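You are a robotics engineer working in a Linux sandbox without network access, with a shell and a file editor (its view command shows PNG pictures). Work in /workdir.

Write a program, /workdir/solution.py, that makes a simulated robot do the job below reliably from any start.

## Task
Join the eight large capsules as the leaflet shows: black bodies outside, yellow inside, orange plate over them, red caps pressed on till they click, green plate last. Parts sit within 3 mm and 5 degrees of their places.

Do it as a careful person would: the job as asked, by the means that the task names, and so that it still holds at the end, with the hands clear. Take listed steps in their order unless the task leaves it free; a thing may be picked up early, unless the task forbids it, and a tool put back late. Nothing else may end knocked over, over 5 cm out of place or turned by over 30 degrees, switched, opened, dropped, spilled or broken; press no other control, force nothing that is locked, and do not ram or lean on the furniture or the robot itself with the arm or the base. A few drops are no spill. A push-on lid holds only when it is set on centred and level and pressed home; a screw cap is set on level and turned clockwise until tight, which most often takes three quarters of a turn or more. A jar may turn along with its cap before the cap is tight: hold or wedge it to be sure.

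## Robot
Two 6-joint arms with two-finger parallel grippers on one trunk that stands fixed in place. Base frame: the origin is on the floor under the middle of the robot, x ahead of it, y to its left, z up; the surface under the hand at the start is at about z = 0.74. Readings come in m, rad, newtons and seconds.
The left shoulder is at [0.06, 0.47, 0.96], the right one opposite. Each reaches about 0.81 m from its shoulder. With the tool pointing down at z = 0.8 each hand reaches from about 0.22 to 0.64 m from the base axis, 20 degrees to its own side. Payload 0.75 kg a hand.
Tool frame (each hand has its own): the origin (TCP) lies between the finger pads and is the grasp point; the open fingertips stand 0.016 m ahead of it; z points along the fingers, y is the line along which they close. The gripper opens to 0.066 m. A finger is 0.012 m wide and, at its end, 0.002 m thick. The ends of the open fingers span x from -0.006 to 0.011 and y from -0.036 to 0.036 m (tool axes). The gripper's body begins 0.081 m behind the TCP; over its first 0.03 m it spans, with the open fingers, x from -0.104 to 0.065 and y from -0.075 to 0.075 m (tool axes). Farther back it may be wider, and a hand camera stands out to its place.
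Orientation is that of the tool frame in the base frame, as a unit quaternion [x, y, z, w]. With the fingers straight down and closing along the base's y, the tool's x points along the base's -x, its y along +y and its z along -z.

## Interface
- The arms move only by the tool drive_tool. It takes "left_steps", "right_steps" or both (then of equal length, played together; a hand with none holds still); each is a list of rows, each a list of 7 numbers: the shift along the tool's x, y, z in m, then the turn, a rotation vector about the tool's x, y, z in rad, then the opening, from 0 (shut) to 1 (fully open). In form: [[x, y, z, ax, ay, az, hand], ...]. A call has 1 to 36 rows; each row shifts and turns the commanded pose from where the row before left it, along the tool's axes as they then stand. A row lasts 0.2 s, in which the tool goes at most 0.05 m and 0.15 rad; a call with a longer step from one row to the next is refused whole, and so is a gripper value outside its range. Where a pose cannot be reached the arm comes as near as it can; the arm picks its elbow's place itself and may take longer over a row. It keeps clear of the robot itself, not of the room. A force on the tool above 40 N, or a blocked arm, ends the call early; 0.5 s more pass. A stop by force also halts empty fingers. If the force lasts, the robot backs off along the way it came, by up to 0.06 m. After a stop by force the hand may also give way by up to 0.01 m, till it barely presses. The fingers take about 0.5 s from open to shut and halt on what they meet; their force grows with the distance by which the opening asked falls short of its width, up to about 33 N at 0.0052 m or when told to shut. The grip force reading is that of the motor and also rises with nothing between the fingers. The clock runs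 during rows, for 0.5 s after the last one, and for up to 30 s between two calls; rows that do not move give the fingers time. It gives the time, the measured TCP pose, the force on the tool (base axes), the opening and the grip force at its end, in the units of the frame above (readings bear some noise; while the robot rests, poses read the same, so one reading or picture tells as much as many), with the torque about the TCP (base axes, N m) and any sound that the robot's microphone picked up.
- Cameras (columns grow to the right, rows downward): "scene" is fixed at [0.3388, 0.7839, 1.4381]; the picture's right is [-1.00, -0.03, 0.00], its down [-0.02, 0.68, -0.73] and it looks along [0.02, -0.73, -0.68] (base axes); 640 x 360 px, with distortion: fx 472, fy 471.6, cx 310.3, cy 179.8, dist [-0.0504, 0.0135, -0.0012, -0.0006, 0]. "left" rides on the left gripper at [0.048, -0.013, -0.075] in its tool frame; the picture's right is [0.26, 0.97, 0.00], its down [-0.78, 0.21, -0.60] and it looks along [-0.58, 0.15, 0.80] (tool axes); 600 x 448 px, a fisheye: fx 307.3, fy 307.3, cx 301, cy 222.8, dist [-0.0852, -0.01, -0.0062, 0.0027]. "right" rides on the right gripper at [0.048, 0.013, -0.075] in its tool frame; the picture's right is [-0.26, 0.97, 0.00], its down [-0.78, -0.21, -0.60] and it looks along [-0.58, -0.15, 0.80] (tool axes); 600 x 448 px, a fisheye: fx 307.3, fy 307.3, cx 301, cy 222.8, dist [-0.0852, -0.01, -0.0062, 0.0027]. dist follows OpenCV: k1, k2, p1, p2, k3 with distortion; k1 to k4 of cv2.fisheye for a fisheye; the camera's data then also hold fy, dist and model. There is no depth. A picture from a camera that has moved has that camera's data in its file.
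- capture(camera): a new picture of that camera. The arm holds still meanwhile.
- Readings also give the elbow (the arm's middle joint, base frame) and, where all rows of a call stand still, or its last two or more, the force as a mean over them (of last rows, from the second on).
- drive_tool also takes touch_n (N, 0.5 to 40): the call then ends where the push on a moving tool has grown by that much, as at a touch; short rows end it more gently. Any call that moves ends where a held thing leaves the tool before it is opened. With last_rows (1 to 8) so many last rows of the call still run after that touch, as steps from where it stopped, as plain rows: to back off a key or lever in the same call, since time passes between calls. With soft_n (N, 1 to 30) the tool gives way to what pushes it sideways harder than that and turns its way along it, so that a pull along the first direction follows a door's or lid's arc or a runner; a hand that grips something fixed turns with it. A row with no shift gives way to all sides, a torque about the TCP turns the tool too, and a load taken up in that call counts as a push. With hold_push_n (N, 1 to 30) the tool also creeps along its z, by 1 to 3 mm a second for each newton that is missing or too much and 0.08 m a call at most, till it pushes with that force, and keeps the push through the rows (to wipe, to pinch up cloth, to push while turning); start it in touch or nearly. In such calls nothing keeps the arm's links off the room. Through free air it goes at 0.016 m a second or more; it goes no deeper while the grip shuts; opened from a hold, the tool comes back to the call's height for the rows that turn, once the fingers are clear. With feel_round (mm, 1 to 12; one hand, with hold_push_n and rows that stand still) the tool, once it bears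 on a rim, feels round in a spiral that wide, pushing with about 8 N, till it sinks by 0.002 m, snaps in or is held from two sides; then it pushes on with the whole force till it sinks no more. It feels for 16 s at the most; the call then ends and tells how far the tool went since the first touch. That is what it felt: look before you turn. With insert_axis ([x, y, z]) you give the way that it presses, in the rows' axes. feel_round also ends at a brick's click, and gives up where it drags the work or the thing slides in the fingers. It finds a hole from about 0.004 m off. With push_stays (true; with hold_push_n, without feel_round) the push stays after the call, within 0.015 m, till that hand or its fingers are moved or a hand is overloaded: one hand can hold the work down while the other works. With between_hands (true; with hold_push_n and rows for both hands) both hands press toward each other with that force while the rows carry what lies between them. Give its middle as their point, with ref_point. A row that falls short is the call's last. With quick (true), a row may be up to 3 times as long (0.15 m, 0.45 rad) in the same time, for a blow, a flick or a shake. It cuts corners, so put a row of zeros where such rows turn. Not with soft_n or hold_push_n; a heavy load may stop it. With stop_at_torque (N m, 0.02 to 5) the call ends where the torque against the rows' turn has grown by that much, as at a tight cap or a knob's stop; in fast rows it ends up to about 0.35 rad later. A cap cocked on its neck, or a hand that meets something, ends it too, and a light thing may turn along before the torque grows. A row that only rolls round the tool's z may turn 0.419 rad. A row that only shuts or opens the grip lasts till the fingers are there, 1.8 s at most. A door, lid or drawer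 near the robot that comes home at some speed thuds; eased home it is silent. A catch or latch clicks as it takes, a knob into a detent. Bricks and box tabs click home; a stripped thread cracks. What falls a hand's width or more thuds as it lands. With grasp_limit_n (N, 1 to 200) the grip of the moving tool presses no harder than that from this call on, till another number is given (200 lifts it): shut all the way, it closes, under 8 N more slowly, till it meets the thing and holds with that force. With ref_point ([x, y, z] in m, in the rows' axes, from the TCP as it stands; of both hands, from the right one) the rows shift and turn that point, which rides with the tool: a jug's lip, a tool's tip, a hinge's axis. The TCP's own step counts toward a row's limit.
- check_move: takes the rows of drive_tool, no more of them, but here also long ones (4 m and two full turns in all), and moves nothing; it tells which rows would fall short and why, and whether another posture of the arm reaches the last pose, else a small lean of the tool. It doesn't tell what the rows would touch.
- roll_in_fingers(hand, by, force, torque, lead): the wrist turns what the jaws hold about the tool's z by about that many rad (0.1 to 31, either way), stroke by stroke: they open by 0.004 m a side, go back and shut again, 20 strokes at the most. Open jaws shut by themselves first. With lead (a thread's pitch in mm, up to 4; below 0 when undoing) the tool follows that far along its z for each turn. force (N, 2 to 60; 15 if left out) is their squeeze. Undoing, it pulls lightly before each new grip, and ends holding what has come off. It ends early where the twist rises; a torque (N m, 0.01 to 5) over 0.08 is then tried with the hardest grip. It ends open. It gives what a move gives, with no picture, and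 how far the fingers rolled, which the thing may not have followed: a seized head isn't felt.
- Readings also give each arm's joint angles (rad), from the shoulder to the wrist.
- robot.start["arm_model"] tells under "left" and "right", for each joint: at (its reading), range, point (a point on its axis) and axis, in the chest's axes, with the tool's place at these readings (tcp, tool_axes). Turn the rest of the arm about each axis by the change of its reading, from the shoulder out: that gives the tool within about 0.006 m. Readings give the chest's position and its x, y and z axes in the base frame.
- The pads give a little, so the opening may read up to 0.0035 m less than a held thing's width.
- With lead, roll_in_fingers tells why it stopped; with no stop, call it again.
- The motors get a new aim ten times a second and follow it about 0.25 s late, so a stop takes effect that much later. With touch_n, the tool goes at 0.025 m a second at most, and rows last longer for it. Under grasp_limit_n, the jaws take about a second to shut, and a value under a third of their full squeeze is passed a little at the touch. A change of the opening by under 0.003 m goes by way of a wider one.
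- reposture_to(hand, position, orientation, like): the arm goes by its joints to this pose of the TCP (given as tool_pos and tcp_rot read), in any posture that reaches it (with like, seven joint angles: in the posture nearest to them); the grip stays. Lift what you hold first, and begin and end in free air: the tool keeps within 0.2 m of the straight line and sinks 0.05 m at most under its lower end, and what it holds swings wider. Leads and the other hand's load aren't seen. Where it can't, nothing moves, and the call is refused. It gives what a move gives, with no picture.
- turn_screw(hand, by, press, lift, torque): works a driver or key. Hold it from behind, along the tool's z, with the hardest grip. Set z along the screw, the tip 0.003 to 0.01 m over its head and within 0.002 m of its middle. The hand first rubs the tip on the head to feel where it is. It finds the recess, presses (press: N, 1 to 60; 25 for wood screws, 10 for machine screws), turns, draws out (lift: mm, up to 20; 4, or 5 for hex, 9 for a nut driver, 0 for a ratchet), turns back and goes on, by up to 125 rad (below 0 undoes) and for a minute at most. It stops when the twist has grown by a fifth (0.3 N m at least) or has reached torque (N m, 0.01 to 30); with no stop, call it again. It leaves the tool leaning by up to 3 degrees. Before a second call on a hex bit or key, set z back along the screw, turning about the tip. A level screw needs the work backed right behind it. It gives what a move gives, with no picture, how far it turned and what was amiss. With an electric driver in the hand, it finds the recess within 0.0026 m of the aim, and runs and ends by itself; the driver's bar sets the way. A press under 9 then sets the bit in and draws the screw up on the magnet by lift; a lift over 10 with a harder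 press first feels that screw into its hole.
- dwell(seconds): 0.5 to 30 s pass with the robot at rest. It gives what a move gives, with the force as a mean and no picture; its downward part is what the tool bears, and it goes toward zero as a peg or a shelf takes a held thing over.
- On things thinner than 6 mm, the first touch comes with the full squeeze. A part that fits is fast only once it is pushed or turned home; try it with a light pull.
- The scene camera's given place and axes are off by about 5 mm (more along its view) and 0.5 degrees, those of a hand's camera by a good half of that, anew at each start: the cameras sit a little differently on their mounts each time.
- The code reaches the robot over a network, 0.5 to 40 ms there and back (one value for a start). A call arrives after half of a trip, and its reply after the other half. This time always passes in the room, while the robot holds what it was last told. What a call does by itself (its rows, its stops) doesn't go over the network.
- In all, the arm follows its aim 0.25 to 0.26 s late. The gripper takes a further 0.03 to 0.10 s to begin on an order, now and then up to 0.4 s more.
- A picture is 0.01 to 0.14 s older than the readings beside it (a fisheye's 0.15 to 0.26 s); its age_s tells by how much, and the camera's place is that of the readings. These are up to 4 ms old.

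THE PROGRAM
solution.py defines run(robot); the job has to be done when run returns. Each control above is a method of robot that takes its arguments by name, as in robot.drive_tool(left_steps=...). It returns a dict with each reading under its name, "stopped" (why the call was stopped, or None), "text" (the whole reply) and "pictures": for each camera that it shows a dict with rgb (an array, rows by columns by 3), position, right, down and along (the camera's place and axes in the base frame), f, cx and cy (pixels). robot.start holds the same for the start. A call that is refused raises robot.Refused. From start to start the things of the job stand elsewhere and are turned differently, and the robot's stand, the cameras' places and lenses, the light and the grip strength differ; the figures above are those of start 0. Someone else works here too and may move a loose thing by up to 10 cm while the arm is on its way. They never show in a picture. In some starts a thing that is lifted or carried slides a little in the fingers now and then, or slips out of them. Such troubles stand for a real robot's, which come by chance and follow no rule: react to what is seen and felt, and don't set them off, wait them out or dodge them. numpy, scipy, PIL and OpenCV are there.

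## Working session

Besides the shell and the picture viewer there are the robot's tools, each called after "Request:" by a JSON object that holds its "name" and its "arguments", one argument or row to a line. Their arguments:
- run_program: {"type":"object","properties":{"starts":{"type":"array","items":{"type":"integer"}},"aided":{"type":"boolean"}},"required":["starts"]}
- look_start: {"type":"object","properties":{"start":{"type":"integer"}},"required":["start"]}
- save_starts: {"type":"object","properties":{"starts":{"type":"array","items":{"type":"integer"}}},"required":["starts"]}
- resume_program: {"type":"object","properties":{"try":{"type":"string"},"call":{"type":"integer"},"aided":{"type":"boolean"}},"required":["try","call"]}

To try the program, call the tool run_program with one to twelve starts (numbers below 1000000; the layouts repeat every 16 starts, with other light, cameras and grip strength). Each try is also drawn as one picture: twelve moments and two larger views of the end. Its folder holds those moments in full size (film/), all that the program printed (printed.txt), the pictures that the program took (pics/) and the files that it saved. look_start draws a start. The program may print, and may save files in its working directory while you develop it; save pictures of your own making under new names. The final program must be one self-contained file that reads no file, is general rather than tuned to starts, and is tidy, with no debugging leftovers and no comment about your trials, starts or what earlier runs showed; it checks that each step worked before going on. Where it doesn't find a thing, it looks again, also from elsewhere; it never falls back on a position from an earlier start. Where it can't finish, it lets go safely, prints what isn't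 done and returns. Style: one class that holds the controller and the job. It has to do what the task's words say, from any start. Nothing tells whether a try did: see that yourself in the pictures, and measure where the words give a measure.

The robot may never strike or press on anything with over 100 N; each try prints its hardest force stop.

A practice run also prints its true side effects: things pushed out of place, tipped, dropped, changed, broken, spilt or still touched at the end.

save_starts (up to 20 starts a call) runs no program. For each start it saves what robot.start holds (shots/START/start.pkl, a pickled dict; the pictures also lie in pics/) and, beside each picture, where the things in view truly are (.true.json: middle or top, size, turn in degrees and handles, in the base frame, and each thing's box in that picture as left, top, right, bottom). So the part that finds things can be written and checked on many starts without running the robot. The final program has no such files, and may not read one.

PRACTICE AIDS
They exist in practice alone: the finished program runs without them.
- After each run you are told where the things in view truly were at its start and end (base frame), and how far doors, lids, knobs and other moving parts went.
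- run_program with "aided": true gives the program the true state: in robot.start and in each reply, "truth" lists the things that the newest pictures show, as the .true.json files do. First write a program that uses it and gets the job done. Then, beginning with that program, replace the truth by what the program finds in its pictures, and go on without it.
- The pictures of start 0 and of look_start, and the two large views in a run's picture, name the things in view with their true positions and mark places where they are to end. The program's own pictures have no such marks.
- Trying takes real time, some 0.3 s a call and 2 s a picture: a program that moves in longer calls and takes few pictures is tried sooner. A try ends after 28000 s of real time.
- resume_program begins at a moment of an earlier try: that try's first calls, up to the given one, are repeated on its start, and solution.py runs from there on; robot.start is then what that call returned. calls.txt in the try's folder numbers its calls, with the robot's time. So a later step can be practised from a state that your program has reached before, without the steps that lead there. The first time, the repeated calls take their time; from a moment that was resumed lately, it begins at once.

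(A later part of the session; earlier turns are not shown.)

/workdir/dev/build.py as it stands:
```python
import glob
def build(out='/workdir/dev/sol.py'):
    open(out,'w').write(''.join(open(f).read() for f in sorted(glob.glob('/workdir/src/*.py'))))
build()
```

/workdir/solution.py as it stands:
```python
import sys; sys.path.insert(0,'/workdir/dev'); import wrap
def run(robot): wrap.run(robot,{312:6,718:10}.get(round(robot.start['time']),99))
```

```bash
cd /workdir; python dev/build.py; cp dev/sol.py solution.py; cp -r src dev/src_044; python -c "import solution"; grep -c "" solution.py; grep -n "open(\|pickle\|truth\|import " solution.py
```

```text
1930
7:import re
8:from types import SimpleNamespace
10:import cv2
11:import numpy as np
12:from scipy.spatial.transform import Rotation
```

Request:
{"name": "run_program", "arguments": {
  "starts": [308,309,310,311,312,313,314,315,316,317,318,319]
}}

```text
start 308: the program ran to its end; ended at 1212 s after 758 calls; force stops 0; side effects: none; picture: runs/044_start308/film.png
truly, at the start (base frame, m): large charcoal capsule body middle [0.346, 0.161, 0.769], turned -79.0 degrees; large turmeric capsule body middle [0.36, 0.125, 0.769], turned 170.0 degrees; large turmeric capsule body middle [0.655, -0.078, 0.757], turned -61.0 degrees; large charcoal capsule body middle [0.327, 0.052, 0.769], turned 27.0 degrees; large charcoal capsule body middle [0.329, -0.025, 0.769], turned 157.0 degrees; large turmeric capsule body middle [0.607, 0.228, 0.769], turned -31.0 degrees; large turmeric capsule body middle [0.445, -0.023, 0.769], turned -93.0 degrees; large charcoal capsule body middle [0.547, 0.165, 0.769], turned -9.0 degrees; large middle plate middle [0.395, -0.04, 0.767],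 turned -90.0 degrees; large capping plate middle [0.61, -0.253, 0.77], turned -90.0 degrees; large red cap middle [0.367, -0.35, 0.762], turned -170.0 degrees; large red cap middle [0.617, -0.029, 0.762], turned 89.0 degrees; large red cap middle [0.41, -0.375, 0.75], turned 55.0 degrees; large red cap middle [0.424, -0.292, 0.762], turned -104.0 degrees; large red cap middle [0.519, -0.348, 0.762], turned -115.0 degrees; large red cap middle [0.541, -0.262, 0.762], turned 25.0 degrees
truly, at the end (base frame, m): large charcoal capsule body middle [0.507, 0.014, 0.781], turned 143.0 degrees; large turmeric capsule body middle [0.506, -0.058, 0.781], turned 90.0 degrees; large turmeric capsule body middle [0.534, -0.022, 0.781], turned -101.0 degrees; large charcoal capsule body middle [0.506, -0.094, 0.781], turned -45.0 degrees; large charcoal capsule body middle [0.534, -0.094, 0.781], turned 59.0 degrees; large turmeric capsule body middle [0.507, -0.022, 0.781], turned -64.0 degrees; large turmeric capsule body middle [0.535, -0.058, 0.781], turned -143.0 degrees; large charcoal capsule body middle [0.534, 0.014, 0.781], turned -115.0 degrees; large middle plate middle [0.52, -0.04, 0.781], turned -90.0 degrees; large capping plate middle [0.52, -0.04, 0.79], turned -90.0 degrees; large red cap middle [0.506, -0.058, 0.795], turned 3.0 degrees; large red cap middle [0.534, -0.094, 0.795], turned 68.0 degrees; large red cap middle [0.507, 0.014, 0.795], turned 137.0 degrees; large red cap middle [0.534, 0.014, 0.795], turned -8.0 degrees; large red cap middle [0.506, -0.094, 0.795], turned 10.0 degrees; large red cap middle [0.534, -0.022, 0.795], turned -89.0 degrees
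done

start 309: the program ran to its end; ended at 2294 s after 1123 calls; force stops 0; side effects: none; picture: runs/044_start309/film.png
truly, at the start (base frame, m): large charcoal capsule body middle [0.401, 0.443, 0.757], turned -132.0 degrees; large turmeric capsule body middle [0.409, 0.288, 0.769], turned 17.0 degrees; large turmeric capsule body middle [0.404, 0.409, 0.769], turned 78.0 degrees; large charcoal capsule body middle [0.601, 0.454, 0.757], turned 16.0 degrees; large charcoal capsule body middle [0.363, 0.255, 0.757], turned -157.0 degrees; large turmeric capsule body middle [0.462, 0.486, 0.757], turned 88.0 degrees; large turmeric capsule body middle [0.646, 0.262, 0.769], turned -17.0 degrees; large charcoal capsule body middle [0.686, 0.193, 0.769], turned 173.0 degrees; large middle plate middle [0.445, 0.11, 0.767], turned -90.0 degrees; large capping plate middle [0.66, -0.103, 0.77], turned -90.0 degrees; large red cap middle [0.438, -0.262, 0.749], turned 50.0 degrees; large red cap middle [0.694, 0.163, 0.762], turned -170.0 degrees; large red cap middle [0.421, -0.146, 0.762], turned -135.0 degrees; large red cap middle [0.609, -0.231, 0.75], turned 164.0 degrees; large red cap middle [0.494, 0.243, 0.762], turned 158.0 degrees; large red cap middle [0.516, -0.055, 0.762], turned -90.0 degrees
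truly, at the end (base frame, m): large middle plate middle [0.57, 0.11, 0.781], turned -90.0 degrees; large capping plate middle [0.613, -0.03, 0.775], turned -99.0 degrees; large red cap middle [0.556, 0.164, 0.795], turned 7.0 degrees; large red cap middle [0.584, 0.093, 0.795], turned -133.0 degrees; large red cap middle [0.556, 0.057, 0.795], turned -50.0 degrees; large red cap middle [0.556, 0.092, 0.795], turned 143.0 degrees; large red cap middle [0.585, 0.127, 0.795], turned 30.0 degrees; large red cap middle [0.584, 0.056, 0.795], turned -46.0 degrees; large red cap middle [0.585, 0.163, 0.795], turned -179.0 degrees; large red cap middle [0.557, 0.127, 0.795], turned 158.0 degrees; cloth tray middle [0.475, -0.725, 0.762], turned -90.0 degrees
setback: the fingers did not take the red part properly
setback: the right arm was stopped: stopped in row 9 (right hand): the held thing left the tool; the commanded pose is now the measured one
setback: the green part is not in the right hand
setback: there is no way to take the green part
setback: there is no way to take the green part
setback: there is no way to take the green part
setback: there is no way to take the green part
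setback: there is no way to take the green part
setback: there is no way to take the green part
setback: there is no way to take the green part
setback: there is no way to take the green part
setback: there is no way to take the green part
setback: there is no way to take the green part
setback: there is no way to take the green part
setback: there is no way to take the green part
setback: there is no way to take the green part
setback: there is no way to take the green part
setback: there is no way to take the green part
setback: there is no way to take the green part
setback: there is no way to take the green part
setback: there is no way to take the green part
setback: there is no way to take the green part
setback: there is no way to take the green part
setback: there is no way to take the green part
setback: there is no way to take the green part
setback: there is no way to take the green part
not done: step 18 (green)

start 310: the program ran to its end; ended at 1040 s after 652 calls; force stops 0; side effects: none; picture: runs/044_start310/film.png
truly, at the start (base frame, m): large charcoal capsule body middle [0.268, 0.079, 0.757], turned 38.0 degrees; large turmeric capsule body middle [0.549, 0.103, 0.769], turned -54.0 degrees; large turmeric capsule body middle [0.544, 0.206, 0.769], turned -28.0 degrees; large charcoal capsule body middle [0.395, 0.144, 0.769], turned 16.0 degrees; large charcoal capsule body middle [0.289, 0.254, 0.769], turned 24.0 degrees; large turmeric capsule body middle [0.497, 0.346, 0.757], turned 148.0 degrees; large turmeric capsule body middle [0.575, 0.0, 0.769], turned -128.0 degrees; large charcoal capsule body middle [0.279, 0.296, 0.769], turned 53.0 degrees; large middle plate middle [0.345, 0.01, 0.767],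 turned -90.0 degrees; large capping plate middle [0.56, -0.203, 0.77], turned -90.0 degrees; large red cap middle [0.401, -0.211, 0.762], turned -79.0 degrees; large red cap middle [0.645, -0.242, 0.75], turned -100.0 degrees; large red cap middle [0.283, -0.318, 0.75], turned 63.0 degrees; large red cap middle [0.489, -0.356, 0.75], turned 91.0 degrees; large red cap middle [0.393, -0.269, 0.762], turned 180.0 degrees; large red cap middle [0.331, -0.272, 0.762], turned 9.0 degrees
truly, at the end (base frame, m): large charcoal capsule body middle [0.484, 0.064, 0.781], turned -53.0 degrees; large turmeric capsule body middle [0.484, 0.028, 0.781], turned -92.0 degrees; large turmeric capsule body middle [0.457, -0.007, 0.781], turned -59.0 degrees; large charcoal capsule body middle [0.485, -0.045, 0.781], turned 133.0 degrees; large charcoal capsule body middle [0.457, -0.043, 0.781], turned -142.0 degrees; large turmeric capsule body middle [0.457, 0.027, 0.781], turned -45.0 degrees; large turmeric capsule body middle [0.484, -0.009, 0.781], turned 166.0 degrees; large charcoal capsule body middle [0.456, 0.064, 0.781], turned -92.0 degrees; large middle plate middle [0.47, 0.01, 0.781], turned -90.0 degrees; large capping plate middle [0.47, 0.01, 0.79], turned -90.0 degrees; large red cap middle [0.484, 0.028, 0.795], turned 96.0 degrees; large red cap middle [0.457, -0.008, 0.795], turned -78.0 degrees; large red cap middle [0.456, 0.064, 0.795], turned -171.0 degrees; large red cap middle [0.457, 0.027, 0.795], turned -104.0 degrees; large red cap middle [0.484, 0.064, 0.795], turned -20.0 degrees; large red cap middle [0.457, -0.043, 0.795], turned 166.0 degrees
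done

start 311: the program ran to its end; ended at 1942 s after 1279 calls; force stops 0; side effects: none; picture: runs/044_start311/film.png
truly, at the start (base frame, m): large charcoal capsule body middle [0.5, 0.199, 0.769], turned -128.0 degrees; large turmeric capsule body middle [0.288, -0.066, 0.769], turned 27.0 degrees; large turmeric capsule body middle [0.545, -0.199, 0.769], turned -67.0 degrees; large charcoal capsule body middle [0.416, 0.169, 0.769], turned 141.0 degrees; large charcoal capsule body middle [0.392, 0.265, 0.757], turned -32.0 degrees; large turmeric capsule body middle [0.31, 0.079, 0.769], turned 175.0 degrees; large turmeric capsule body middle [0.387, -0.215, 0.769], turned -77.0 degrees; large charcoal capsule body middle [0.576, 0.095, 0.769], turned -140.0 degrees; large middle plate middle [0.345, -0.09, 0.767], turned -90.0 degrees; large capping plate middle [0.548, -0.466, 0.746], turned -12.0 degrees; large red cap middle [0.551, -0.076, 0.762], turned -113.0 degrees; large red cap middle [0.522, -0.362, 0.762], turned -45.0 degrees; large red cap middle [0.538, -0.315, 0.762], turned -36.0 degrees; large red cap middle [0.262, -0.184, 0.75], turned -97.0 degrees; large red cap middle [0.499, -0.234, 0.762], turned 9.0 degrees; large red cap middle [0.34, -0.428, 0.75], turned -22.0 degrees
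truly, at the end (base frame, m): large charcoal capsule body middle [0.456, -0.144, 0.781], turned 162.0 degrees; large turmeric capsule body middle [0.456, -0.108, 0.781], turned 101.0 degrees; large turmeric capsule body middle [0.484, -0.108, 0.781], turned 1.0 degrees; large charcoal capsule body middle [0.484, -0.036, 0.781], turned -98.0 degrees; large charcoal capsule body middle [0.456, -0.035, 0.781], turned 146.0 degrees; large turmeric capsule body middle [0.456, -0.072, 0.781], turned 57.0 degrees; large turmeric capsule body middle [0.484, -0.072, 0.781], turned 64.0 degrees; large charcoal capsule body middle [0.484, -0.144, 0.781], turned -20.0 degrees; large middle plate middle [0.47, -0.09, 0.781], turned 90.0 degrees; large capping plate middle [0.47, -0.09, 0.79], turned -90.0 degrees; large red cap middle [0.456, -0.072, 0.795], turned -60.0 degrees; large red cap middle [0.456, -0.035, 0.795], turned 127.0 degrees; large red cap middle [0.456, -0.144, 0.795], turned 5.0 degrees; large red cap middle [0.484, -0.036, 0.795], turned 88.0 degrees; large red cap middle [0.484, -0.144, 0.795], turned 160.0 degrees; large red cap middle [0.456, -0.108, 0.795], turned -114.0 degrees
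setback: the red part sits badly in the hand
setback: the red part sits badly in the hand
setback: the red part does not go into its place
setback: the red part does not go into its place
setback: the green part is not in its seat
done

start 312: the program ran to its end; ended at 1267 s after 763 calls; force stops 0; side effects: none; picture: runs/044_start312/film.png
truly, at the start (base frame, m): large charcoal capsule body middle [0.621, 0.118, 0.769], turned -33.0 degrees; large turmeric capsule body middle [0.317, 0.247, 0.757], turned -5.0 degrees; large turmeric capsule body middle [0.591, 0.066, 0.769], turned -23.0 degrees; large charcoal capsule body middle [0.31, 0.069, 0.757], turned 76.0 degrees; large charcoal capsule body middle [0.603, 0.281, 0.769], turned -103.0 degrees; large turmeric capsule body middle [0.632, 0.172, 0.769], turned 32.0 degrees; large turmeric capsule body middle [0.315, 0.153, 0.757], turned 135.0 degrees; large charcoal capsule body middle [0.545, 0.356, 0.769], turned 30.0 degrees; large middle plate middle [0.395, 0.06, 0.767], turned -90.0 degrees; large capping plate middle [0.61, -0.153, 0.77], turned -90.0 degrees; large red cap middle [0.313, -0.223, 0.75], turned 106.0 degrees; large red cap middle [0.587, -0.279, 0.75], turned -46.0 degrees; large red cap middle [0.338, -0.287, 0.75], turned 153.0 degrees; large red cap middle [0.407, -0.069, 0.762], turned -16.0 degrees; large red cap middle [0.532, -0.128, 0.762], turned 65.0 degrees; large red cap middle [0.462, -0.102, 0.762], turned 145.0 degrees
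truly, at the end (base frame, m): large middle plate middle [0.52, 0.06, 0.781], turned -90.0 degrees; large capping plate middle [0.52, 0.06, 0.79], turned -90.0 degrees; large red cap middle [0.507, 0.043, 0.795], turned -51.0 degrees; large red cap middle [0.506, 0.078, 0.795], turned -120.0 degrees; large red cap middle [0.506, 0.114, 0.795], turned -95.0 degrees; large red cap middle [0.535, 0.042, 0.795], turned 8.0 degrees; large red cap middle [0.535, 0.078, 0.795], turned 23.0 degrees; large red cap middle [0.534, 0.006, 0.795], turned -160.0 degrees; large red cap middle [0.506, 0.006, 0.795], turned -33.0 degrees; large red cap middle [0.534, 0.114, 0.795], turned -121.0 degrees; cloth tray middle [0.425, -0.775, 0.762], turned -90.0 degrees
setback: the black part is not where it was seen
done

start 313: the program ran to its end; ended at 1299 s after 800 calls; force stops 0; side effects: none; picture: runs/044_start313/film.png
truly, at the start (base frame, m): large charcoal capsule body middle [0.309, 0.152, 0.757], turned -105.0 degrees; large turmeric capsule body middle [0.446, 0.108, 0.769], turned -77.0 degrees; large turmeric capsule body middle [0.337, 0.096, 0.769], turned -13.0 degrees; large charcoal capsule body middle [0.303, 0.028, 0.757], turned 94.0 degrees; large charcoal capsule body middle [0.403, 0.327, 0.757], turned -44.0 degrees; large turmeric capsule body middle [0.551, 0.24, 0.769], turned 71.0 degrees; large turmeric capsule body middle [0.462, 0.156, 0.769], turned 117.0 degrees; large charcoal capsule body middle [0.449, 0.288, 0.757], turned 87.0 degrees; large middle plate middle [0.395, -0.04, 0.767], turned -90.0 degrees; large capping plate middle [0.61, -0.253, 0.77], turned -90.0 degrees; large red cap middle [0.398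, -0.367, 0.75], turned -39.0 degrees; large red cap middle [0.339, -0.203, 0.762], turned -54.0 degrees; large red cap middle [0.308, -0.064, 0.75], turned 173.0 degrees; large red cap middle [0.302, -0.142, 0.75], turned -129.0 degrees; large red cap middle [0.614, 0.03, 0.762], turned -60.0 degrees; large red cap middle [0.604, -0.068, 0.762], turned -153.0 degrees
truly, at the end (base frame, m): large charcoal capsule body middle [0.535, 0.015, 0.781], turned 58.0 degrees; large charcoal capsule body middle [0.535, -0.094, 0.781], turned 11.0 degrees; large charcoal capsule body middle [0.506, 0.014, 0.781], turned 143.0 degrees; large charcoal capsule body middle [0.507, -0.093, 0.781], turned -172.0 degrees; large middle plate middle [0.521, -0.039, 0.781], turned -90.0 degrees; large capping plate middle [0.52, -0.039, 0.79], turned -90.0 degrees; large red cap middle [0.506, 0.014, 0.795], turned -114.0 degrees; large red cap middle [0.506, -0.021, 0.795], turned -157.0 degrees; large red cap middle [0.535, 0.015, 0.795], turned 12.0 degrees; large red cap middle [0.535, -0.094, 0.795], turned -159.0 degrees; green t-shirt middle [0.471, 0.7, 0.77], its own corners (two of the hem, then the upper outer ends) [[0.371, 0.716, 0.746], [0.515, 0.782, 0.753], [0.513, 0.754, 0.745], [0.391, 0.658, 0.745]], the middle of its top edge [0.506, 0.681, 0.754], 22% lying open; washing basket middle [0.467, 0.825, 0.77], turned -90.0 degrees; cloth tray middle [0.425, -0.875, 0.762], turned -90.0 degrees
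done

start 314: the program ran to its end; ended at 1175 s after 730 calls; force stops 0; side effects: none; picture: runs/044_start314/film.png
truly, at the start (base frame, m): large charcoal capsule body middle [0.612, 0.113, 0.769], turned -69.0 degrees; large turmeric capsule body middle [0.592, 0.307, 0.769], turned 74.0 degrees; large turmeric capsule body middle [0.615, 0.074, 0.769], turned -25.0 degrees; large charcoal capsule body middle [0.541, 0.256, 0.769], turned -52.0 degrees; large charcoal capsule body middle [0.476, 0.424, 0.757], turned 95.0 degrees; large turmeric capsule body middle [0.355, 0.271, 0.769], turned 114.0 degrees; large turmeric capsule body middle [0.59, 0.351, 0.769], turned 111.0 degrees; large charcoal capsule body middle [0.559, 0.408, 0.757], turned -115.0 degrees; large middle plate middle [0.395, 0.06, 0.767], turned -90.0 degrees; large capping plate middle [0.61, -0.153, 0.77], turned -90.0 degrees; large red cap middle [0.316, -0.027, 0.75], turned 162.0 degrees; large red cap middle [0.475, 0.196, 0.762], turned 5.0 degrees; large red cap middle [0.594, 0.04, 0.762], turned 129.0 degrees; large red cap middle [0.514, -0.288, 0.75], turned 42.0 degrees; large red cap middle [0.309, 0.04, 0.75], turned 0.0 degrees; large red cap middle [0.345, -0.243, 0.762], turned 118.0 degrees
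truly, at the end (base frame, m): large middle plate middle [0.521, 0.06, 0.781], turned -90.0 degrees; large capping plate middle [0.52, 0.059, 0.79], turned -90.0 degrees; large red cap middle [0.535, 0.113, 0.795], turned 118.0 degrees; large red cap middle [0.535, 0.041, 0.795], turned 105.0 degrees; large red cap middle [0.534, 0.006, 0.795], turned 151.0 degrees; large red cap middle [0.507, 0.078, 0.795], turned -70.0 degrees; large red cap middle [0.535, 0.077, 0.795], turned 157.0 degrees; large red cap middle [0.506, 0.041, 0.795], turned -84.0 degrees; large red cap middle [0.507, 0.006, 0.795], turned 25.0 degrees; large red cap middle [0.507, 0.113, 0.795], turned 166.0 degrees; cloth tray middle [0.425, -0.775, 0.762], turned -90.0 degrees; green t-shirt middle [0.471, 0.8, 0.77], its own corners (two of the hem, then the upper outer ends) [[0.371, 0.816, 0.746], [0.515, 0.882, 0.753], [0.513, 0.854, 0.745], [0.391, 0.758, 0.745]], the middle of its top edge [0.506, 0.781, 0.754], 22% lying open
setback: the red part is not where it was seen
done

start 315: the program ran to its end; ended at 1552 s after 935 calls; force stops 0; side effects: none; picture: runs/044_start315/film.png
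truly, at the start (base frame, m): large charcoal capsule body middle [0.377, 0.238, 0.757], turned 29.0 degrees; large turmeric capsule body middle [0.488, 0.075, 0.769], turned -79.0 degrees; large turmeric capsule body middle [0.369, 0.273, 0.757], turned 49.0 degrees; large charcoal capsule body middle [0.478, 0.262, 0.757], turned 28.0 degrees; large charcoal capsule body middle [0.426, 0.268, 0.757], turned -44.0 degrees; large turmeric capsule body middle [0.539, 0.124, 0.769], turned -24.0 degrees; large turmeric capsule body middle [0.307, 0.046, 0.769], turned -107.0 degrees; large charcoal capsule body middle [0.553, 0.039, 0.769], turned 11.0 degrees; large middle plate middle [0.345, -0.09, 0.767], turned -90.0 degrees; large capping plate middle [0.576, -0.39, 0.758], turned -1.0 degrees; large red cap middle [0.51, -0.244, 0.762], turned -166.0 degrees; large red cap middle [0.278, -0.137, 0.762], turned 122.0 degrees; large red cap middle [0.314, -0.311, 0.762], turned 50.0 degrees; large red cap middle [0.373, -0.212, 0.762], turned -142.0 degrees; large red cap middle [0.319, -0.456, 0.75], turned 155.0 degrees; large red cap middle [0.29, -0.074, 0.762], turned -104.0 degrees
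truly, at the end (base frame, m): large charcoal capsule body middle [0.485, -0.036, 0.781], turned 145.0 degrees; large turmeric capsule body middle [0.484, -0.108, 0.781], turned -12.0 degrees; large turmeric capsule body middle [0.456, -0.072, 0.781], turned -101.0 degrees; large charcoal capsule body middle [0.456, -0.144, 0.781], turned 8.0 degrees; large charcoal capsule body middle [0.456, -0.036, 0.781], turned 145.0 degrees; large turmeric capsule body middle [0.484, -0.072, 0.781], turned 10.0 degrees; large turmeric capsule body middle [0.456, -0.109, 0.781], turned -168.0 degrees; large charcoal capsule body middle [0.484, -0.143, 0.781], turned 18.0 degrees; large middle plate middle [0.47, -0.09, 0.781], turned -90.0 degrees; large capping plate middle [0.47, -0.09, 0.79], turned 90.0 degrees; large red cap middle [0.484, -0.143, 0.795], turned 90.0 degrees; large red cap middle [0.485, -0.036, 0.795], turned -95.0 degrees; large red cap middle [0.456, -0.144, 0.795], turned 143.0 degrees; large red cap middle [0.484, -0.108, 0.795], turned 113.0 degrees; large red cap middle [0.456, -0.072, 0.795], turned 97.0 degrees; large red cap middle [0.484, -0.072, 0.795], turned 38.0 degrees
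setback: the red part has moved
setback: there is no way to take the red part
setback: the red part is not in the right hand
done

start 316: the program ran to its end; ended at 1435 s after 884 calls; force stops 0; side effects: none; picture: runs/044_start316/film.png
truly, at the start (base frame, m): large charcoal capsule body middle [0.346, 0.355, 0.769], turned 46.0 degrees; large turmeric capsule body middle [0.451, 0.073, 0.769], turned -105.0 degrees; large turmeric capsule body middle [0.608, 0.235, 0.769], turned 158.0 degrees; large charcoal capsule body middle [0.44, -0.07, 0.769], turned 12.0 degrees; large charcoal capsule body middle [0.334, 0.391, 0.757], turned 33.0 degrees; large turmeric capsule body middle [0.373, -0.061, 0.769], turned -159.0 degrees; large turmeric capsule body middle [0.454, 0.253, 0.769], turned -26.0 degrees; large charcoal capsule body middle [0.455, 0.135, 0.769], turned 4.0 degrees; large middle plate middle [0.395, 0.06, 0.767], turned -90.0 degrees; large capping plate middle [0.622, 0.023, 0.758], turned 91.0 degrees; large red cap middle [0.302, -0.179, 0.75], turned -36.0 degrees; large red cap middle [0.297, 0.178, 0.75], turned 66.0 degrees; large red cap middle [0.453, 0.104, 0.762], turned -89.0 degrees; large red cap middle [0.655, -0.226, 0.75], turned -157.0 degrees; large red cap middle [0.549, -0.125, 0.762], turned 15.0 degrees; large red cap middle [0.347, -0.239, 0.762], turned -23.0 degrees
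truly, at the end (base frame, m): large middle plate middle [0.52, 0.06, 0.781], turned -90.0 degrees; large capping plate middle [0.52, 0.06, 0.79], turned 90.0 degrees; large red cap middle [0.506, 0.006, 0.795], turned 166.0 degrees; large red cap middle [0.535, 0.077, 0.795], turned -111.0 degrees; large red cap middle [0.534, 0.006, 0.795], turned 30.0 degrees; large red cap middle [0.535, 0.113, 0.795], turned 90.0 degrees; large red cap middle [0.534, 0.042, 0.795], turned -64.0 degrees; large red cap middle [0.506, 0.042, 0.795], turned 142.0 degrees; large red cap middle [0.506, 0.114, 0.795], turned 174.0 degrees; large red cap middle [0.505, 0.077, 0.795], turned 166.0 degrees; cloth tray middle [0.425, -0.775, 0.762], turned -90.0 degrees; green t-shirt middle [0.471, 0.8, 0.77], its own corners (two of the hem, then the upper outer ends) [[0.371, 0.816, 0.746], [0.515, 0.882, 0.753], [0.513, 0.854, 0.745], [0.391, 0.758, 0.745]], the middle of its top edge [0.506, 0.781, 0.754], 22% lying open
setback: the red part has moved
done

start 317: the program ran to its end; ended at 1445 s after 873 calls; force stops 0; side effects: none; picture: runs/044_start317/film.png
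truly, at the start (base frame, m): large charcoal capsule body middle [0.299, 0.066, 0.747], turned 95.0 degrees; large turmeric capsule body middle [0.375, 0.259, 0.757], turned -71.0 degrees; large turmeric capsule body middle [0.33, -0.006, 0.769], turned 63.0 degrees; large charcoal capsule body middle [0.578, 0.202, 0.769], turned 56.0 degrees; large charcoal capsule body middle [0.516, 0.285, 0.757], turned -176.0 degrees; large turmeric capsule body middle [0.459, -0.23, 0.769], turned 51.0 degrees; large turmeric capsule body middle [0.557, 0.114, 0.769], turned -20.0 degrees; large charcoal capsule body middle [0.562, 0.047, 0.769], turned -87.0 degrees; large middle plate middle [0.395, -0.09, 0.767], turned -90.0 degrees; large capping plate middle [0.578, -0.436, 0.756], turned -75.0 degrees; large red cap middle [0.306, -0.276, 0.75], turned 44.0 degrees; large red cap middle [0.388, -0.47, 0.75], turned -107.0 degrees; large red cap middle [0.453, -0.101, 0.762], turned 178.0 degrees; large red cap middle [0.34, -0.298, 0.762], turned 78.0 degrees; large red cap middle [0.594, 0.01, 0.762], turned 19.0 degrees; large red cap middle [0.467, -0.357, 0.762], turned 99.0 degrees
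truly, at the end (base frame, m): large charcoal capsule body middle [0.506, -0.144, 0.781], turned -109.0 degrees; large turmeric capsule body middle [0.506, -0.072, 0.781], turned 107.0 degrees; large turmeric capsule body middle [0.507, -0.107, 0.781], turned -85.0 degrees; large charcoal capsule body middle [0.534, -0.036, 0.781], turned 84.0 degrees; large charcoal capsule body middle [0.506, -0.036, 0.781], turned -62.0 degrees; large turmeric capsule body middle [0.534, -0.108, 0.781], turned -96.0 degrees; large turmeric capsule body middle [0.534, -0.073, 0.781], turned 14.0 degrees; large charcoal capsule body middle [0.535, -0.143, 0.781], turned -176.0 degrees; large middle plate middle [0.52, -0.09, 0.781], turned -90.0 degrees; large capping plate middle [0.52, -0.09, 0.79], turned -90.0 degrees; large red cap middle [0.506, -0.144, 0.795], turned -128.0 degrees; large red cap middle [0.506, -0.036, 0.795], turned -30.0 degrees; large red cap middle [0.534, -0.108, 0.795], turned -173.0 degrees; large red cap middle [0.534, -0.036, 0.795], turned -109.0 degrees; large red cap middle [0.535, -0.143, 0.795], turned -112.0 degrees; large red cap middle [0.534, -0.073, 0.795], turned -64.0 degrees
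done

start 318: the program ran to its end; ended at 1817 s after 1091 calls; force stops 0; side effects: none; picture: runs/044_start318/film.png
truly, at the start (base frame, m): large charcoal capsule body middle [0.42, 0.225, 0.769], turned -6.0 degrees; large turmeric capsule body middle [0.677, 0.223, 0.769], turned -146.0 degrees; large turmeric capsule body middle [0.618, 0.172, 0.769], turned -42.0 degrees; large charcoal capsule body middle [0.673, -0.051, 0.769], turned 77.0 degrees; large charcoal capsule body middle [0.382, 0.252, 0.769], turned 57.0 degrees; large turmeric capsule body middle [0.504, 0.218, 0.769], turned -100.0 degrees; large turmeric capsule body middle [0.358, -0.027, 0.757], turned 90.0 degrees; large charcoal capsule body middle [0.391, 0.295, 0.769], turned -84.0 degrees; large middle plate middle [0.445, 0.01, 0.767], turned -90.0 degrees; large capping plate middle [0.511, -0.398, 0.746], turned -7.0 degrees; large red cap middle [0.425, -0.263, 0.762], turned 143.0 degrees; large red cap middle [0.379, -0.323, 0.75], turned 156.0 degrees; large red cap middle [0.538, -0.282, 0.762], turned -137.0 degrees; large red cap middle [0.687, -0.124, 0.762], turned 162.0 degrees; large red cap middle [0.61, -0.256, 0.762], turned 141.0 degrees; large red cap middle [0.469, -0.138, 0.762], turned -127.0 degrees
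truly, at the end (base frame, m): large middle plate middle [0.57, 0.01, 0.781], turned -90.0 degrees; large capping plate middle [0.57, 0.01, 0.79], turned -90.0 degrees; large red cap middle [0.585, 0.064, 0.795], turned 21.0 degrees; large red cap middle [0.556, -0.045, 0.795], turned -62.0 degrees; large red cap middle [0.557, -0.009, 0.795], turned -171.0 degrees; large red cap middle [0.556, 0.028, 0.795], turned -27.0 degrees; large red cap middle [0.584, -0.008, 0.795], turned -160.0 degrees; large red cap middle [0.584, -0.044, 0.795], turned -173.0 degrees; large red cap middle [0.585, 0.027, 0.795], turned -8.0 degrees; large red cap middle [0.557, 0.063, 0.795], turned -21.0 degrees; cloth tray middle [0.475, -0.825, 0.762], turned -90.0 degrees
setback: the red part does not go into its place
setback: there is no way to take the red part
setback: the red part sits badly in the hand
done

start 319: the program ran to its end; ended at 1248 s after 787 calls; force stops 0; side effects: none; picture: runs/044_start319/film.png
truly, at the start (base frame, m): large charcoal capsule body middle [0.584, 0.239, 0.769], turned -62.0 degrees; large turmeric capsule body middle [0.368, 0.354, 0.757], turned 51.0 degrees; large turmeric capsule body middle [0.355, 0.208, 0.769], turned -9.0 degrees; large charcoal capsule body middle [0.353, 0.141, 0.769], turned -89.0 degrees; large charcoal capsule body middle [0.314, 0.021, 0.757], turned 141.0 degrees; large turmeric capsule body middle [0.524, 0.362, 0.757], turned -180.0 degrees; large turmeric capsule body middle [0.457, 0.359, 0.757], turned -41.0 degrees; large charcoal capsule body middle [0.584, 0.169, 0.769], turned 37.0 degrees; large middle plate middle [0.395, 0.01, 0.767], turned -90.0 degrees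; large capping plate middle [0.61, -0.203, 0.77], turned -90.0 degrees; large red cap middle [0.326, -0.242, 0.762], turned 59.0 degrees; large red cap middle [0.465, -0.156, 0.762], turned -165.0 degrees; large red cap middle [0.359, -0.304, 0.762], turned -104.0 degrees; large red cap middle [0.303, -0.177, 0.75], turned -155.0 degrees; large red cap middle [0.593, -0.053, 0.762], turned 25.0 degrees; large red cap middle [0.536, -0.362, 0.75], turned -43.0 degrees
truly, at the end (base frame, m): large middle plate middle [0.52, 0.011, 0.781], turned -90.0 degrees; large capping plate middle [0.52, 0.011, 0.79], turned -90.0 degrees; large red cap middle [0.507, -0.007, 0.795], turned -142.0 degrees; large red cap middle [0.534, -0.007, 0.795], turned -80.0 degrees; large red cap middle [0.507, 0.029, 0.795], turned 67.0 degrees; large red cap middle [0.535, 0.065, 0.795], turned 47.0 degrees; large red cap middle [0.535, -0.043, 0.795], turned 96.0 degrees; large red cap middle [0.507, 0.065, 0.795], turned -148.0 degrees; large red cap middle [0.506, -0.044, 0.795], turned 150.0 degrees; large red cap middle [0.535, 0.029, 0.795], turned -95.0 degrees; green t-shirt middle [0.471, 0.75, 0.77], its own corners (two of the hem, then the upper outer ends) [[0.37, 0.766, 0.746], [0.514, 0.832, 0.753], [0.512, 0.805, 0.745], [0.391, 0.709, 0.745]], the middle of its top edge [0.505, 0.731, 0.754], 22% lying open; cloth tray middle [0.425, -0.825, 0.762], turned -90.0 degrees; washing basket middle [0.467, 0.875, 0.77], turned -90.0 degrees
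setback: the red part has moved
done
```

```bash
cd /workdir; cp solution.py dev/fallback_044.py; ls runs/044_start309 runs/044_start309/film; grep -n "left the tool" runs/044_start309/calls.txt | cut -c1-200; ls runs/044_start309/pics | wc -l; sed -n 1,3p runs/044_start309/calls.txt | cut -c1-200
```

```text
runs/044_start309:
calls.txt
film
film.png
pics
printed.txt
solution.py

runs/044_start309/film:
00_0s.png
01_54s.png
02_117s.png
03_216s.png
04_348s.png
05_544s.png
06_789s.png
07_973s.png
08_1206s.png
09_1575s.png
10_1943s.png
11_2294s.png
562
1 6.0 s drive_tool
2 13.4 s drive_tool
3 13.4 s capture
```

View /workdir/runs/044_start309/film.png

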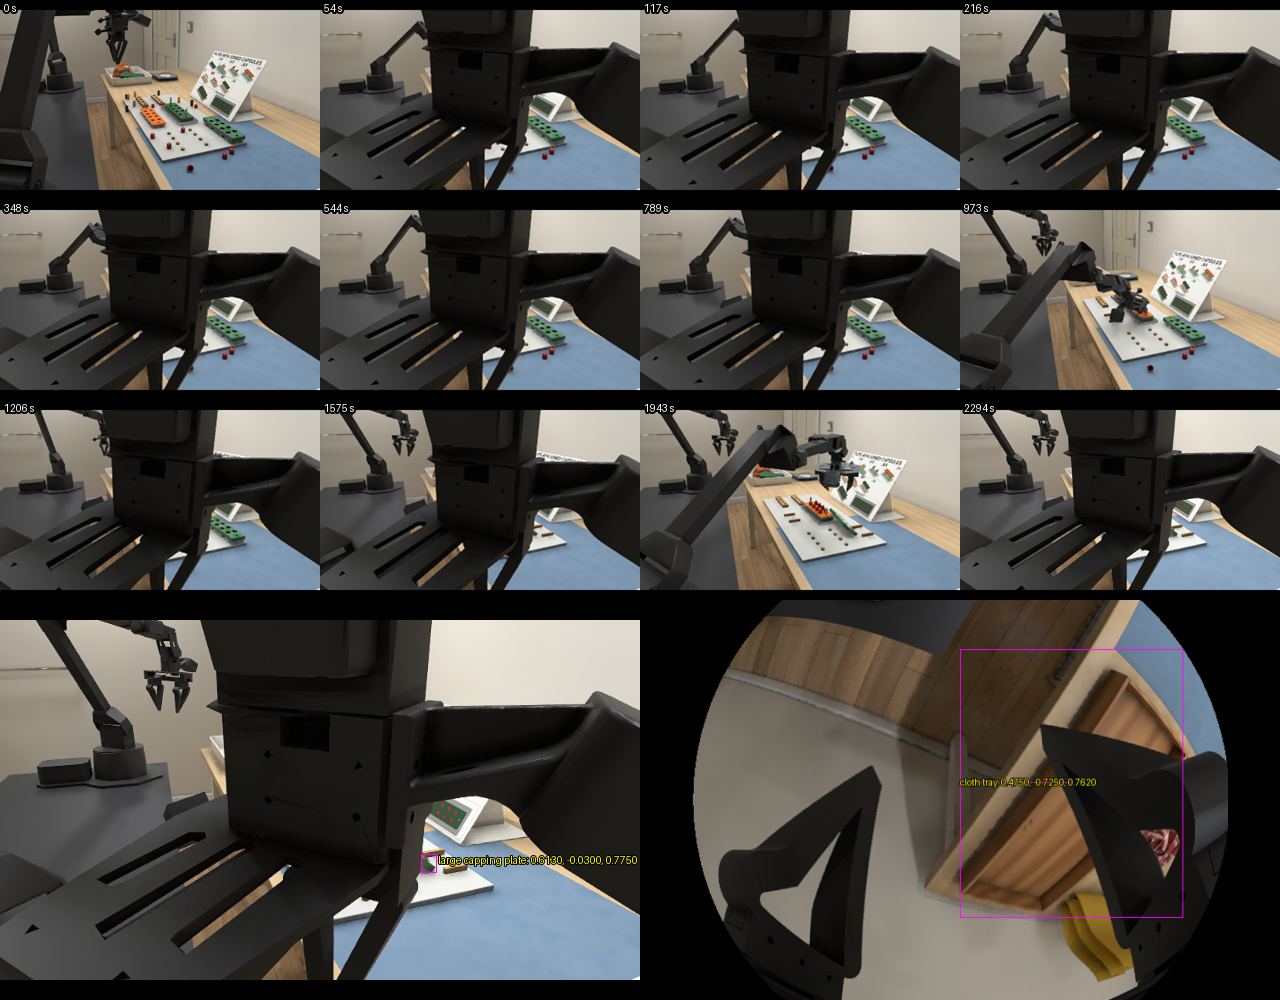

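```bash
cd /workdir/runs/044_start309; ls pics | tail -4; python - <<'EOF'
import glob,cv2,numpy as np,json
F=sorted(glob.glob('pics/*.png')+glob.glob('pics/*.jpg')); print(len(F),F[-1])
caps=[l.split() for l in open('calls.txt') if 'capture' in l]; print(len(caps))
import sys
sel=F[-72:-52]+F[-4:]
ims=[]
for f in sel:
    im=cv2.resize(cv2.imread(f),(300,224)); cv2.putText(im,f[5:-4],(3,14),0,.5,(255,0,255),1); ims.append(im)
cv2.imwrite('/workdir/v/a.png',np.vstack([np.hstack(ims[i:i+6]) for i in range(0,24,6)]))
EOF
awk '$2>1230 && $2<1420' calls.txt | tr '\n' ';' | sed 's/drive_tool/d/g;s/capture/C/g;s/ s / /g' | cut -c1-1500
```

```text
993_left.json
993_left.png
996_right.json
996_right.png
281 pics/996_right.png
278
771 1231.2 d;772 1232.3 d;773 1233.0 d;774 1234.4 d;775 1236.5 d;776 1242.5 d;777 1248.5 d;778 1248.5 C;779 1254.7 d;780 1261.0 d;781 1261.0 C;782 1267.4 d;783 1273.4 d;784 1273.4 C;785 1279.4 d;786 1279.4 C;787 1282.2 d;788 1282.2 C;789 1285.3 d;790 1285.3 C;791 1290.5 d;792 1290.5 C;793 1295.7 d;794 1295.7 C;795 1300.4 d;796 1300.4 C;797 1303.2 d;798 1303.2 C;799 1309.6 d;800 1315.8 d;801 1315.8 C;802 1321.5 d;803 1321.5 C;804 1325.3 d;805 1325.3 C;806 1335.1 d;807 1335.1 C;808 1337.4 d;809 1337.4 C;810 1338.8 d;811 1339.7 d;812 1341.8 d;813 1342.9 d;814 1345.0 d;815 1345.0 C;816 1349.5 d;817 1349.5 C;818 1351.5 d;819 1351.5 C;820 1352.9 d;821 1354.1 d;822 1354.8 d;823 1355.9 d;824 1357.8 d;825 1360.3 d;826 1360.3 C;827 1372.0 d;828 1372.0 C;829 1374.2 d;830 1374.2 C;831 1375.5 d;832 1376.5 d;833 1378.6 d;834 1379.7 d;835 1381.9 d;836 1381.9 C;837 1389.0 d;838 1389.0 C;839 1391.0 d;840 1391.0 C;841 1392.4 d;842 1393.1 d;843 1394.8 d;844 1397.0 d;845 1399.8 d;846 1399.8 C;847 1407.3 d;848 1415.1 d;
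```

View /workdir/v/a.png

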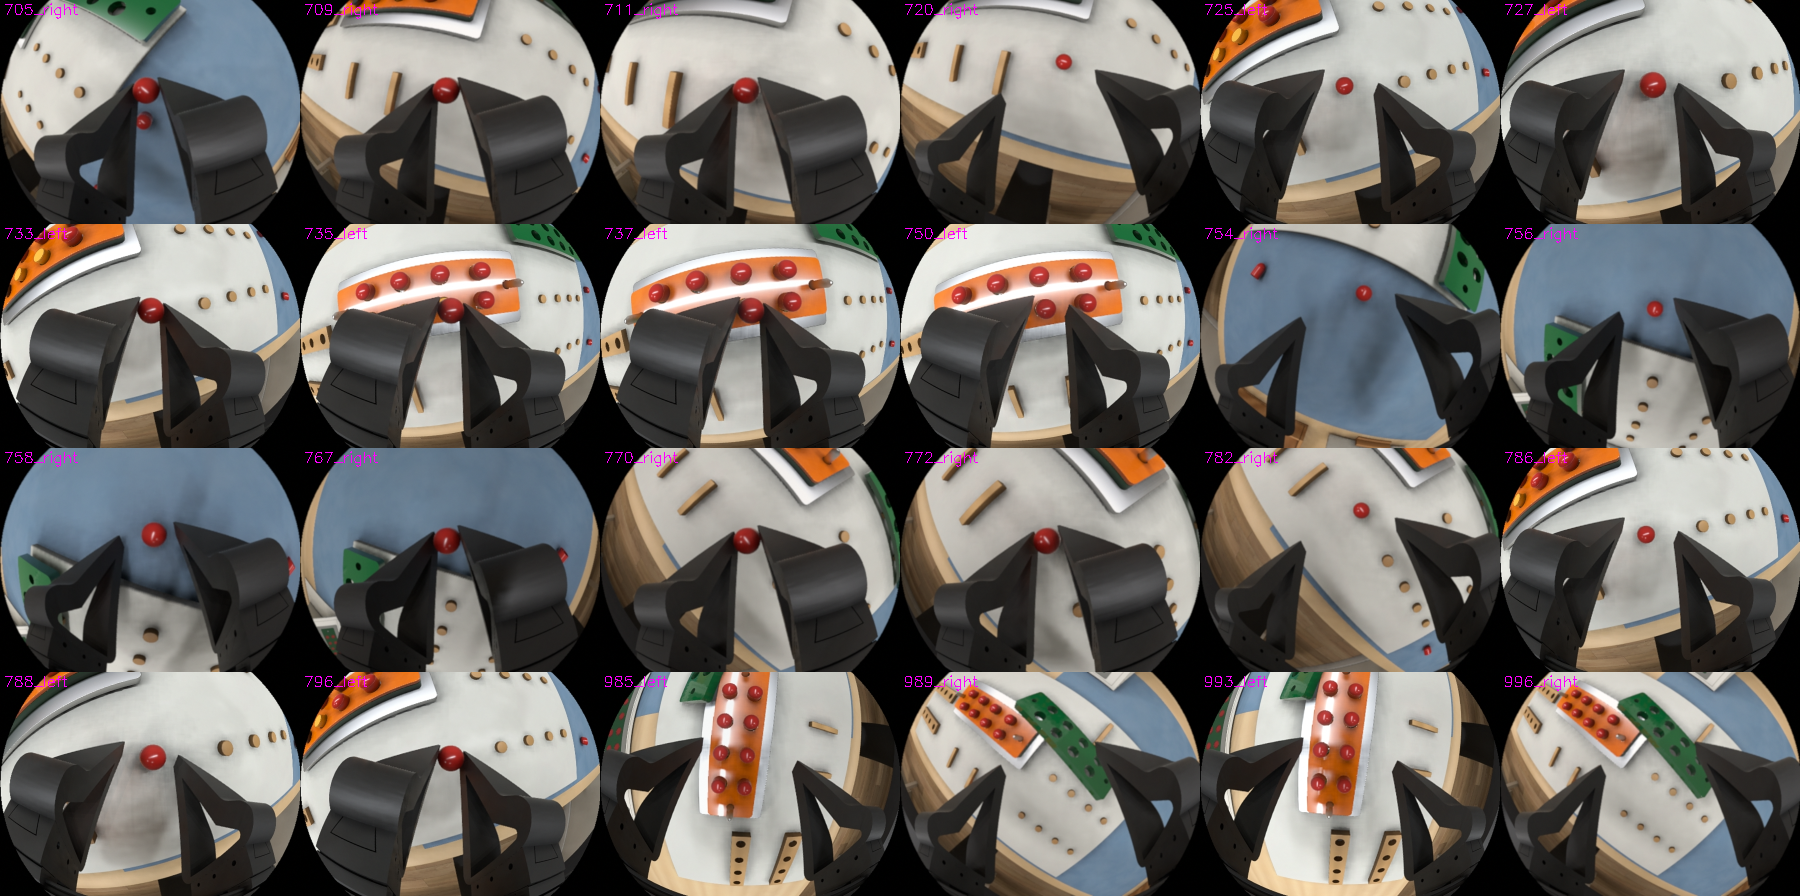

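```bash
cd /workdir/runs/044_start309; python - <<'EOF'
import glob,cv2,numpy as np,json
F=sorted(glob.glob('pics/*.png'),key=lambda f:int(f[5:].split('_')[0])); N=[int(f[5:].split('_')[0]) for f in F]
sel=[f for f,n in zip(F,N) if 895<=n<=960][:15]; print([n for n in N if n>880])
ims=[]
for f in sel:
    im=cv2.resize(cv2.imread(f),(360,269)); cv2.putText(im,f[5:-4],(3,14),0,.5,(255,0,255),1); ims.append(im)
while len(ims)<15: ims.append(ims[0]*0)
cv2.imwrite('/workdir/v/a.png',np.vstack([np.hstack(ims[i:i+5]) for i in range(0,15,5)]))
EOF
awk '$1>850 && $1<930' calls.txt | tr '\n' ';' | sed 's/drive_tool/d/g;s/capture/C/g;s/ s / /g' | cut -c1-1500
```

```text
[884, 886, 888, 894, 896, 898, 904, 909, 911, 919, 921, 923, 930, 932, 946, 948, 950, 953, 957, 962, 968, 976, 979, 981, 985, 989, 993, 996, 1000, 1004, 1009, 1011, 1013, 1015, 1018, 1020, 1022, 1024, 1028, 1030, 1032, 1034, 1036, 1039, 1041, 1043, 1045, 1051, 1054, 1058, 1061, 1065, 1068, 1073, 1076, 1080, 1083, 1087, 1090, 1094, 1098, 1102, 1105, 1109, 1112, 1116, 1119, 1123, 1127, 1131, 1134, 1138, 1141, 1145, 1148, 1152, 1156, 1160, 1163, 1167, 1170, 1174, 1177, 1181, 1185, 1189]
851 1422.6 d;852 1422.6 C;853 1424.0 d;854 1425.3 d;855 1426.6 d;856 1427.5 d;857 1429.7 d;858 1430.8 d;859 1432.8 d;860 1432.8 C;861 1436.2 d;862 1436.2 C;863 1437.7 d;864 1437.8 C;865 1439.1 d;866 1440.2 d;867 1441.4 d;868 1442.5 d;869 1443.6 d;870 1444.9 d;871 1444.9 C;872 1446.3 d;873 1446.3 C;874 1447.7 d;875 1449.0 d;876 1450.3 d;877 1451.7 d;878 1452.8 d;879 1453.9 d;880 1455.0 d;881 1456.1 d;882 1457.2 d;883 1458.3 d;884 1459.1 d;885 1460.4 d;886 1462.3 d;887 1462.3 C;888 1465.0 d;889 1465.0 C;890 1472.0 d;891 1472.1 C;892 1478.7 d;893 1484.9 d;894 1484.9 C;895 1493.6 d;896 1496.5 d;897 1496.5 C;898 1497.9 d;899 1499.3 d;900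 1500.6 d;901 1502.1 d;902 1502.1 C;903 1503.5 d;904 1504.7 d;905 1507.0 d;906 1508.2 d;907 1509.9 d;908 1509.9 C;909 1512.3 d;910 1513.0 d;911 1514.3 d;912 1515.7 d;913 1523.5 d;914 1528.2 d;915 1534.2 d;916 1534.2 C;917 1540.4 d;918 1546.8 d;919 1546.8 C;920 1553.9 d;921 1553.9 C;922 1556.0 d;923 1562.3 d;924 1568.3 d;925 1568.3 C;926 1574.6 d;927 1581.0 d;928 1581.0 C;929 1583.2 d;
```

View /workdir/v/a.png

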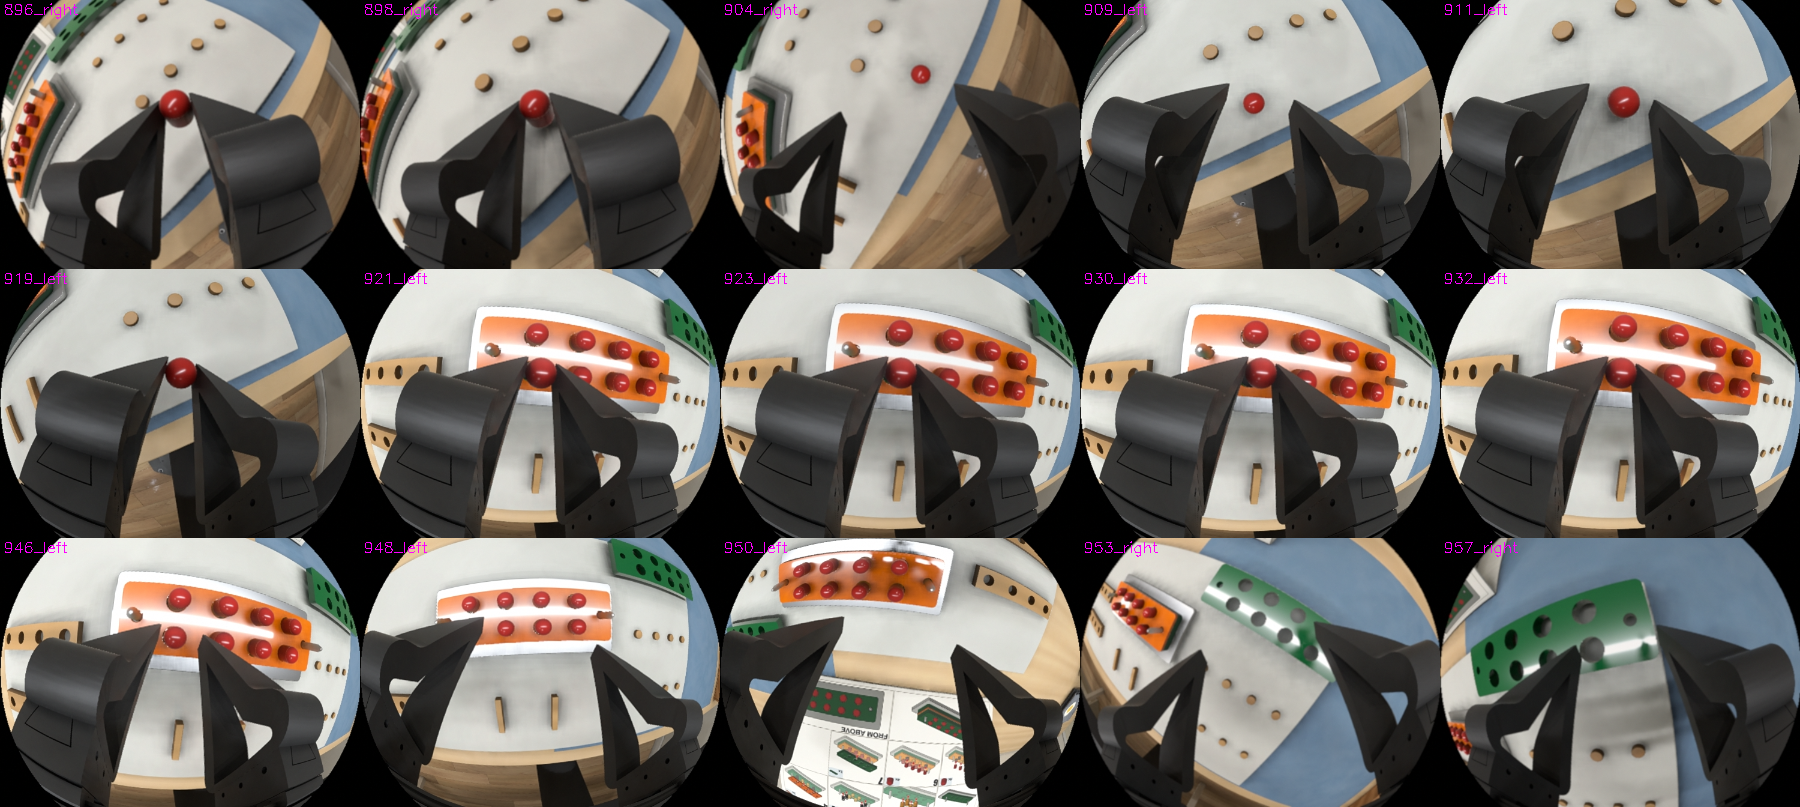

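```bash
cd /workdir/runs/044_start309; python - <<'EOF'
import glob,cv2,numpy as np,json
ims=[]
for n in (962,968,976,979,981,1000):
    f=glob.glob(f'pics/{n}_*.png')[0]; im=cv2.imread(f); cv2.putText(im,f[5:-4],(3,14),0,.5,(255,0,255),1); ims.append(im)
cv2.imwrite('/workdir/v/a.png',np.vstack([np.hstack(ims[i:i+3]) for i in range(0,6,3)]))
EOF
cat pics/989_right.json | head -c 600
```

```text
{"position": [0.5933, -0.0441, 1.0053], "right": [0.6574, -0.7469, -0.0996], "down": [-0.7255, -0.6631, 0.1842], "along": [-0.2037, -0.0488, -0.9778], "f": 307.3, "cx": 301.0, "cy": 222.8, "fy": 307.3, "dist": [-0.0852, -0.01, -0.0062, 0.0027], "model": "fisheye", "age_s": 0.189}
```

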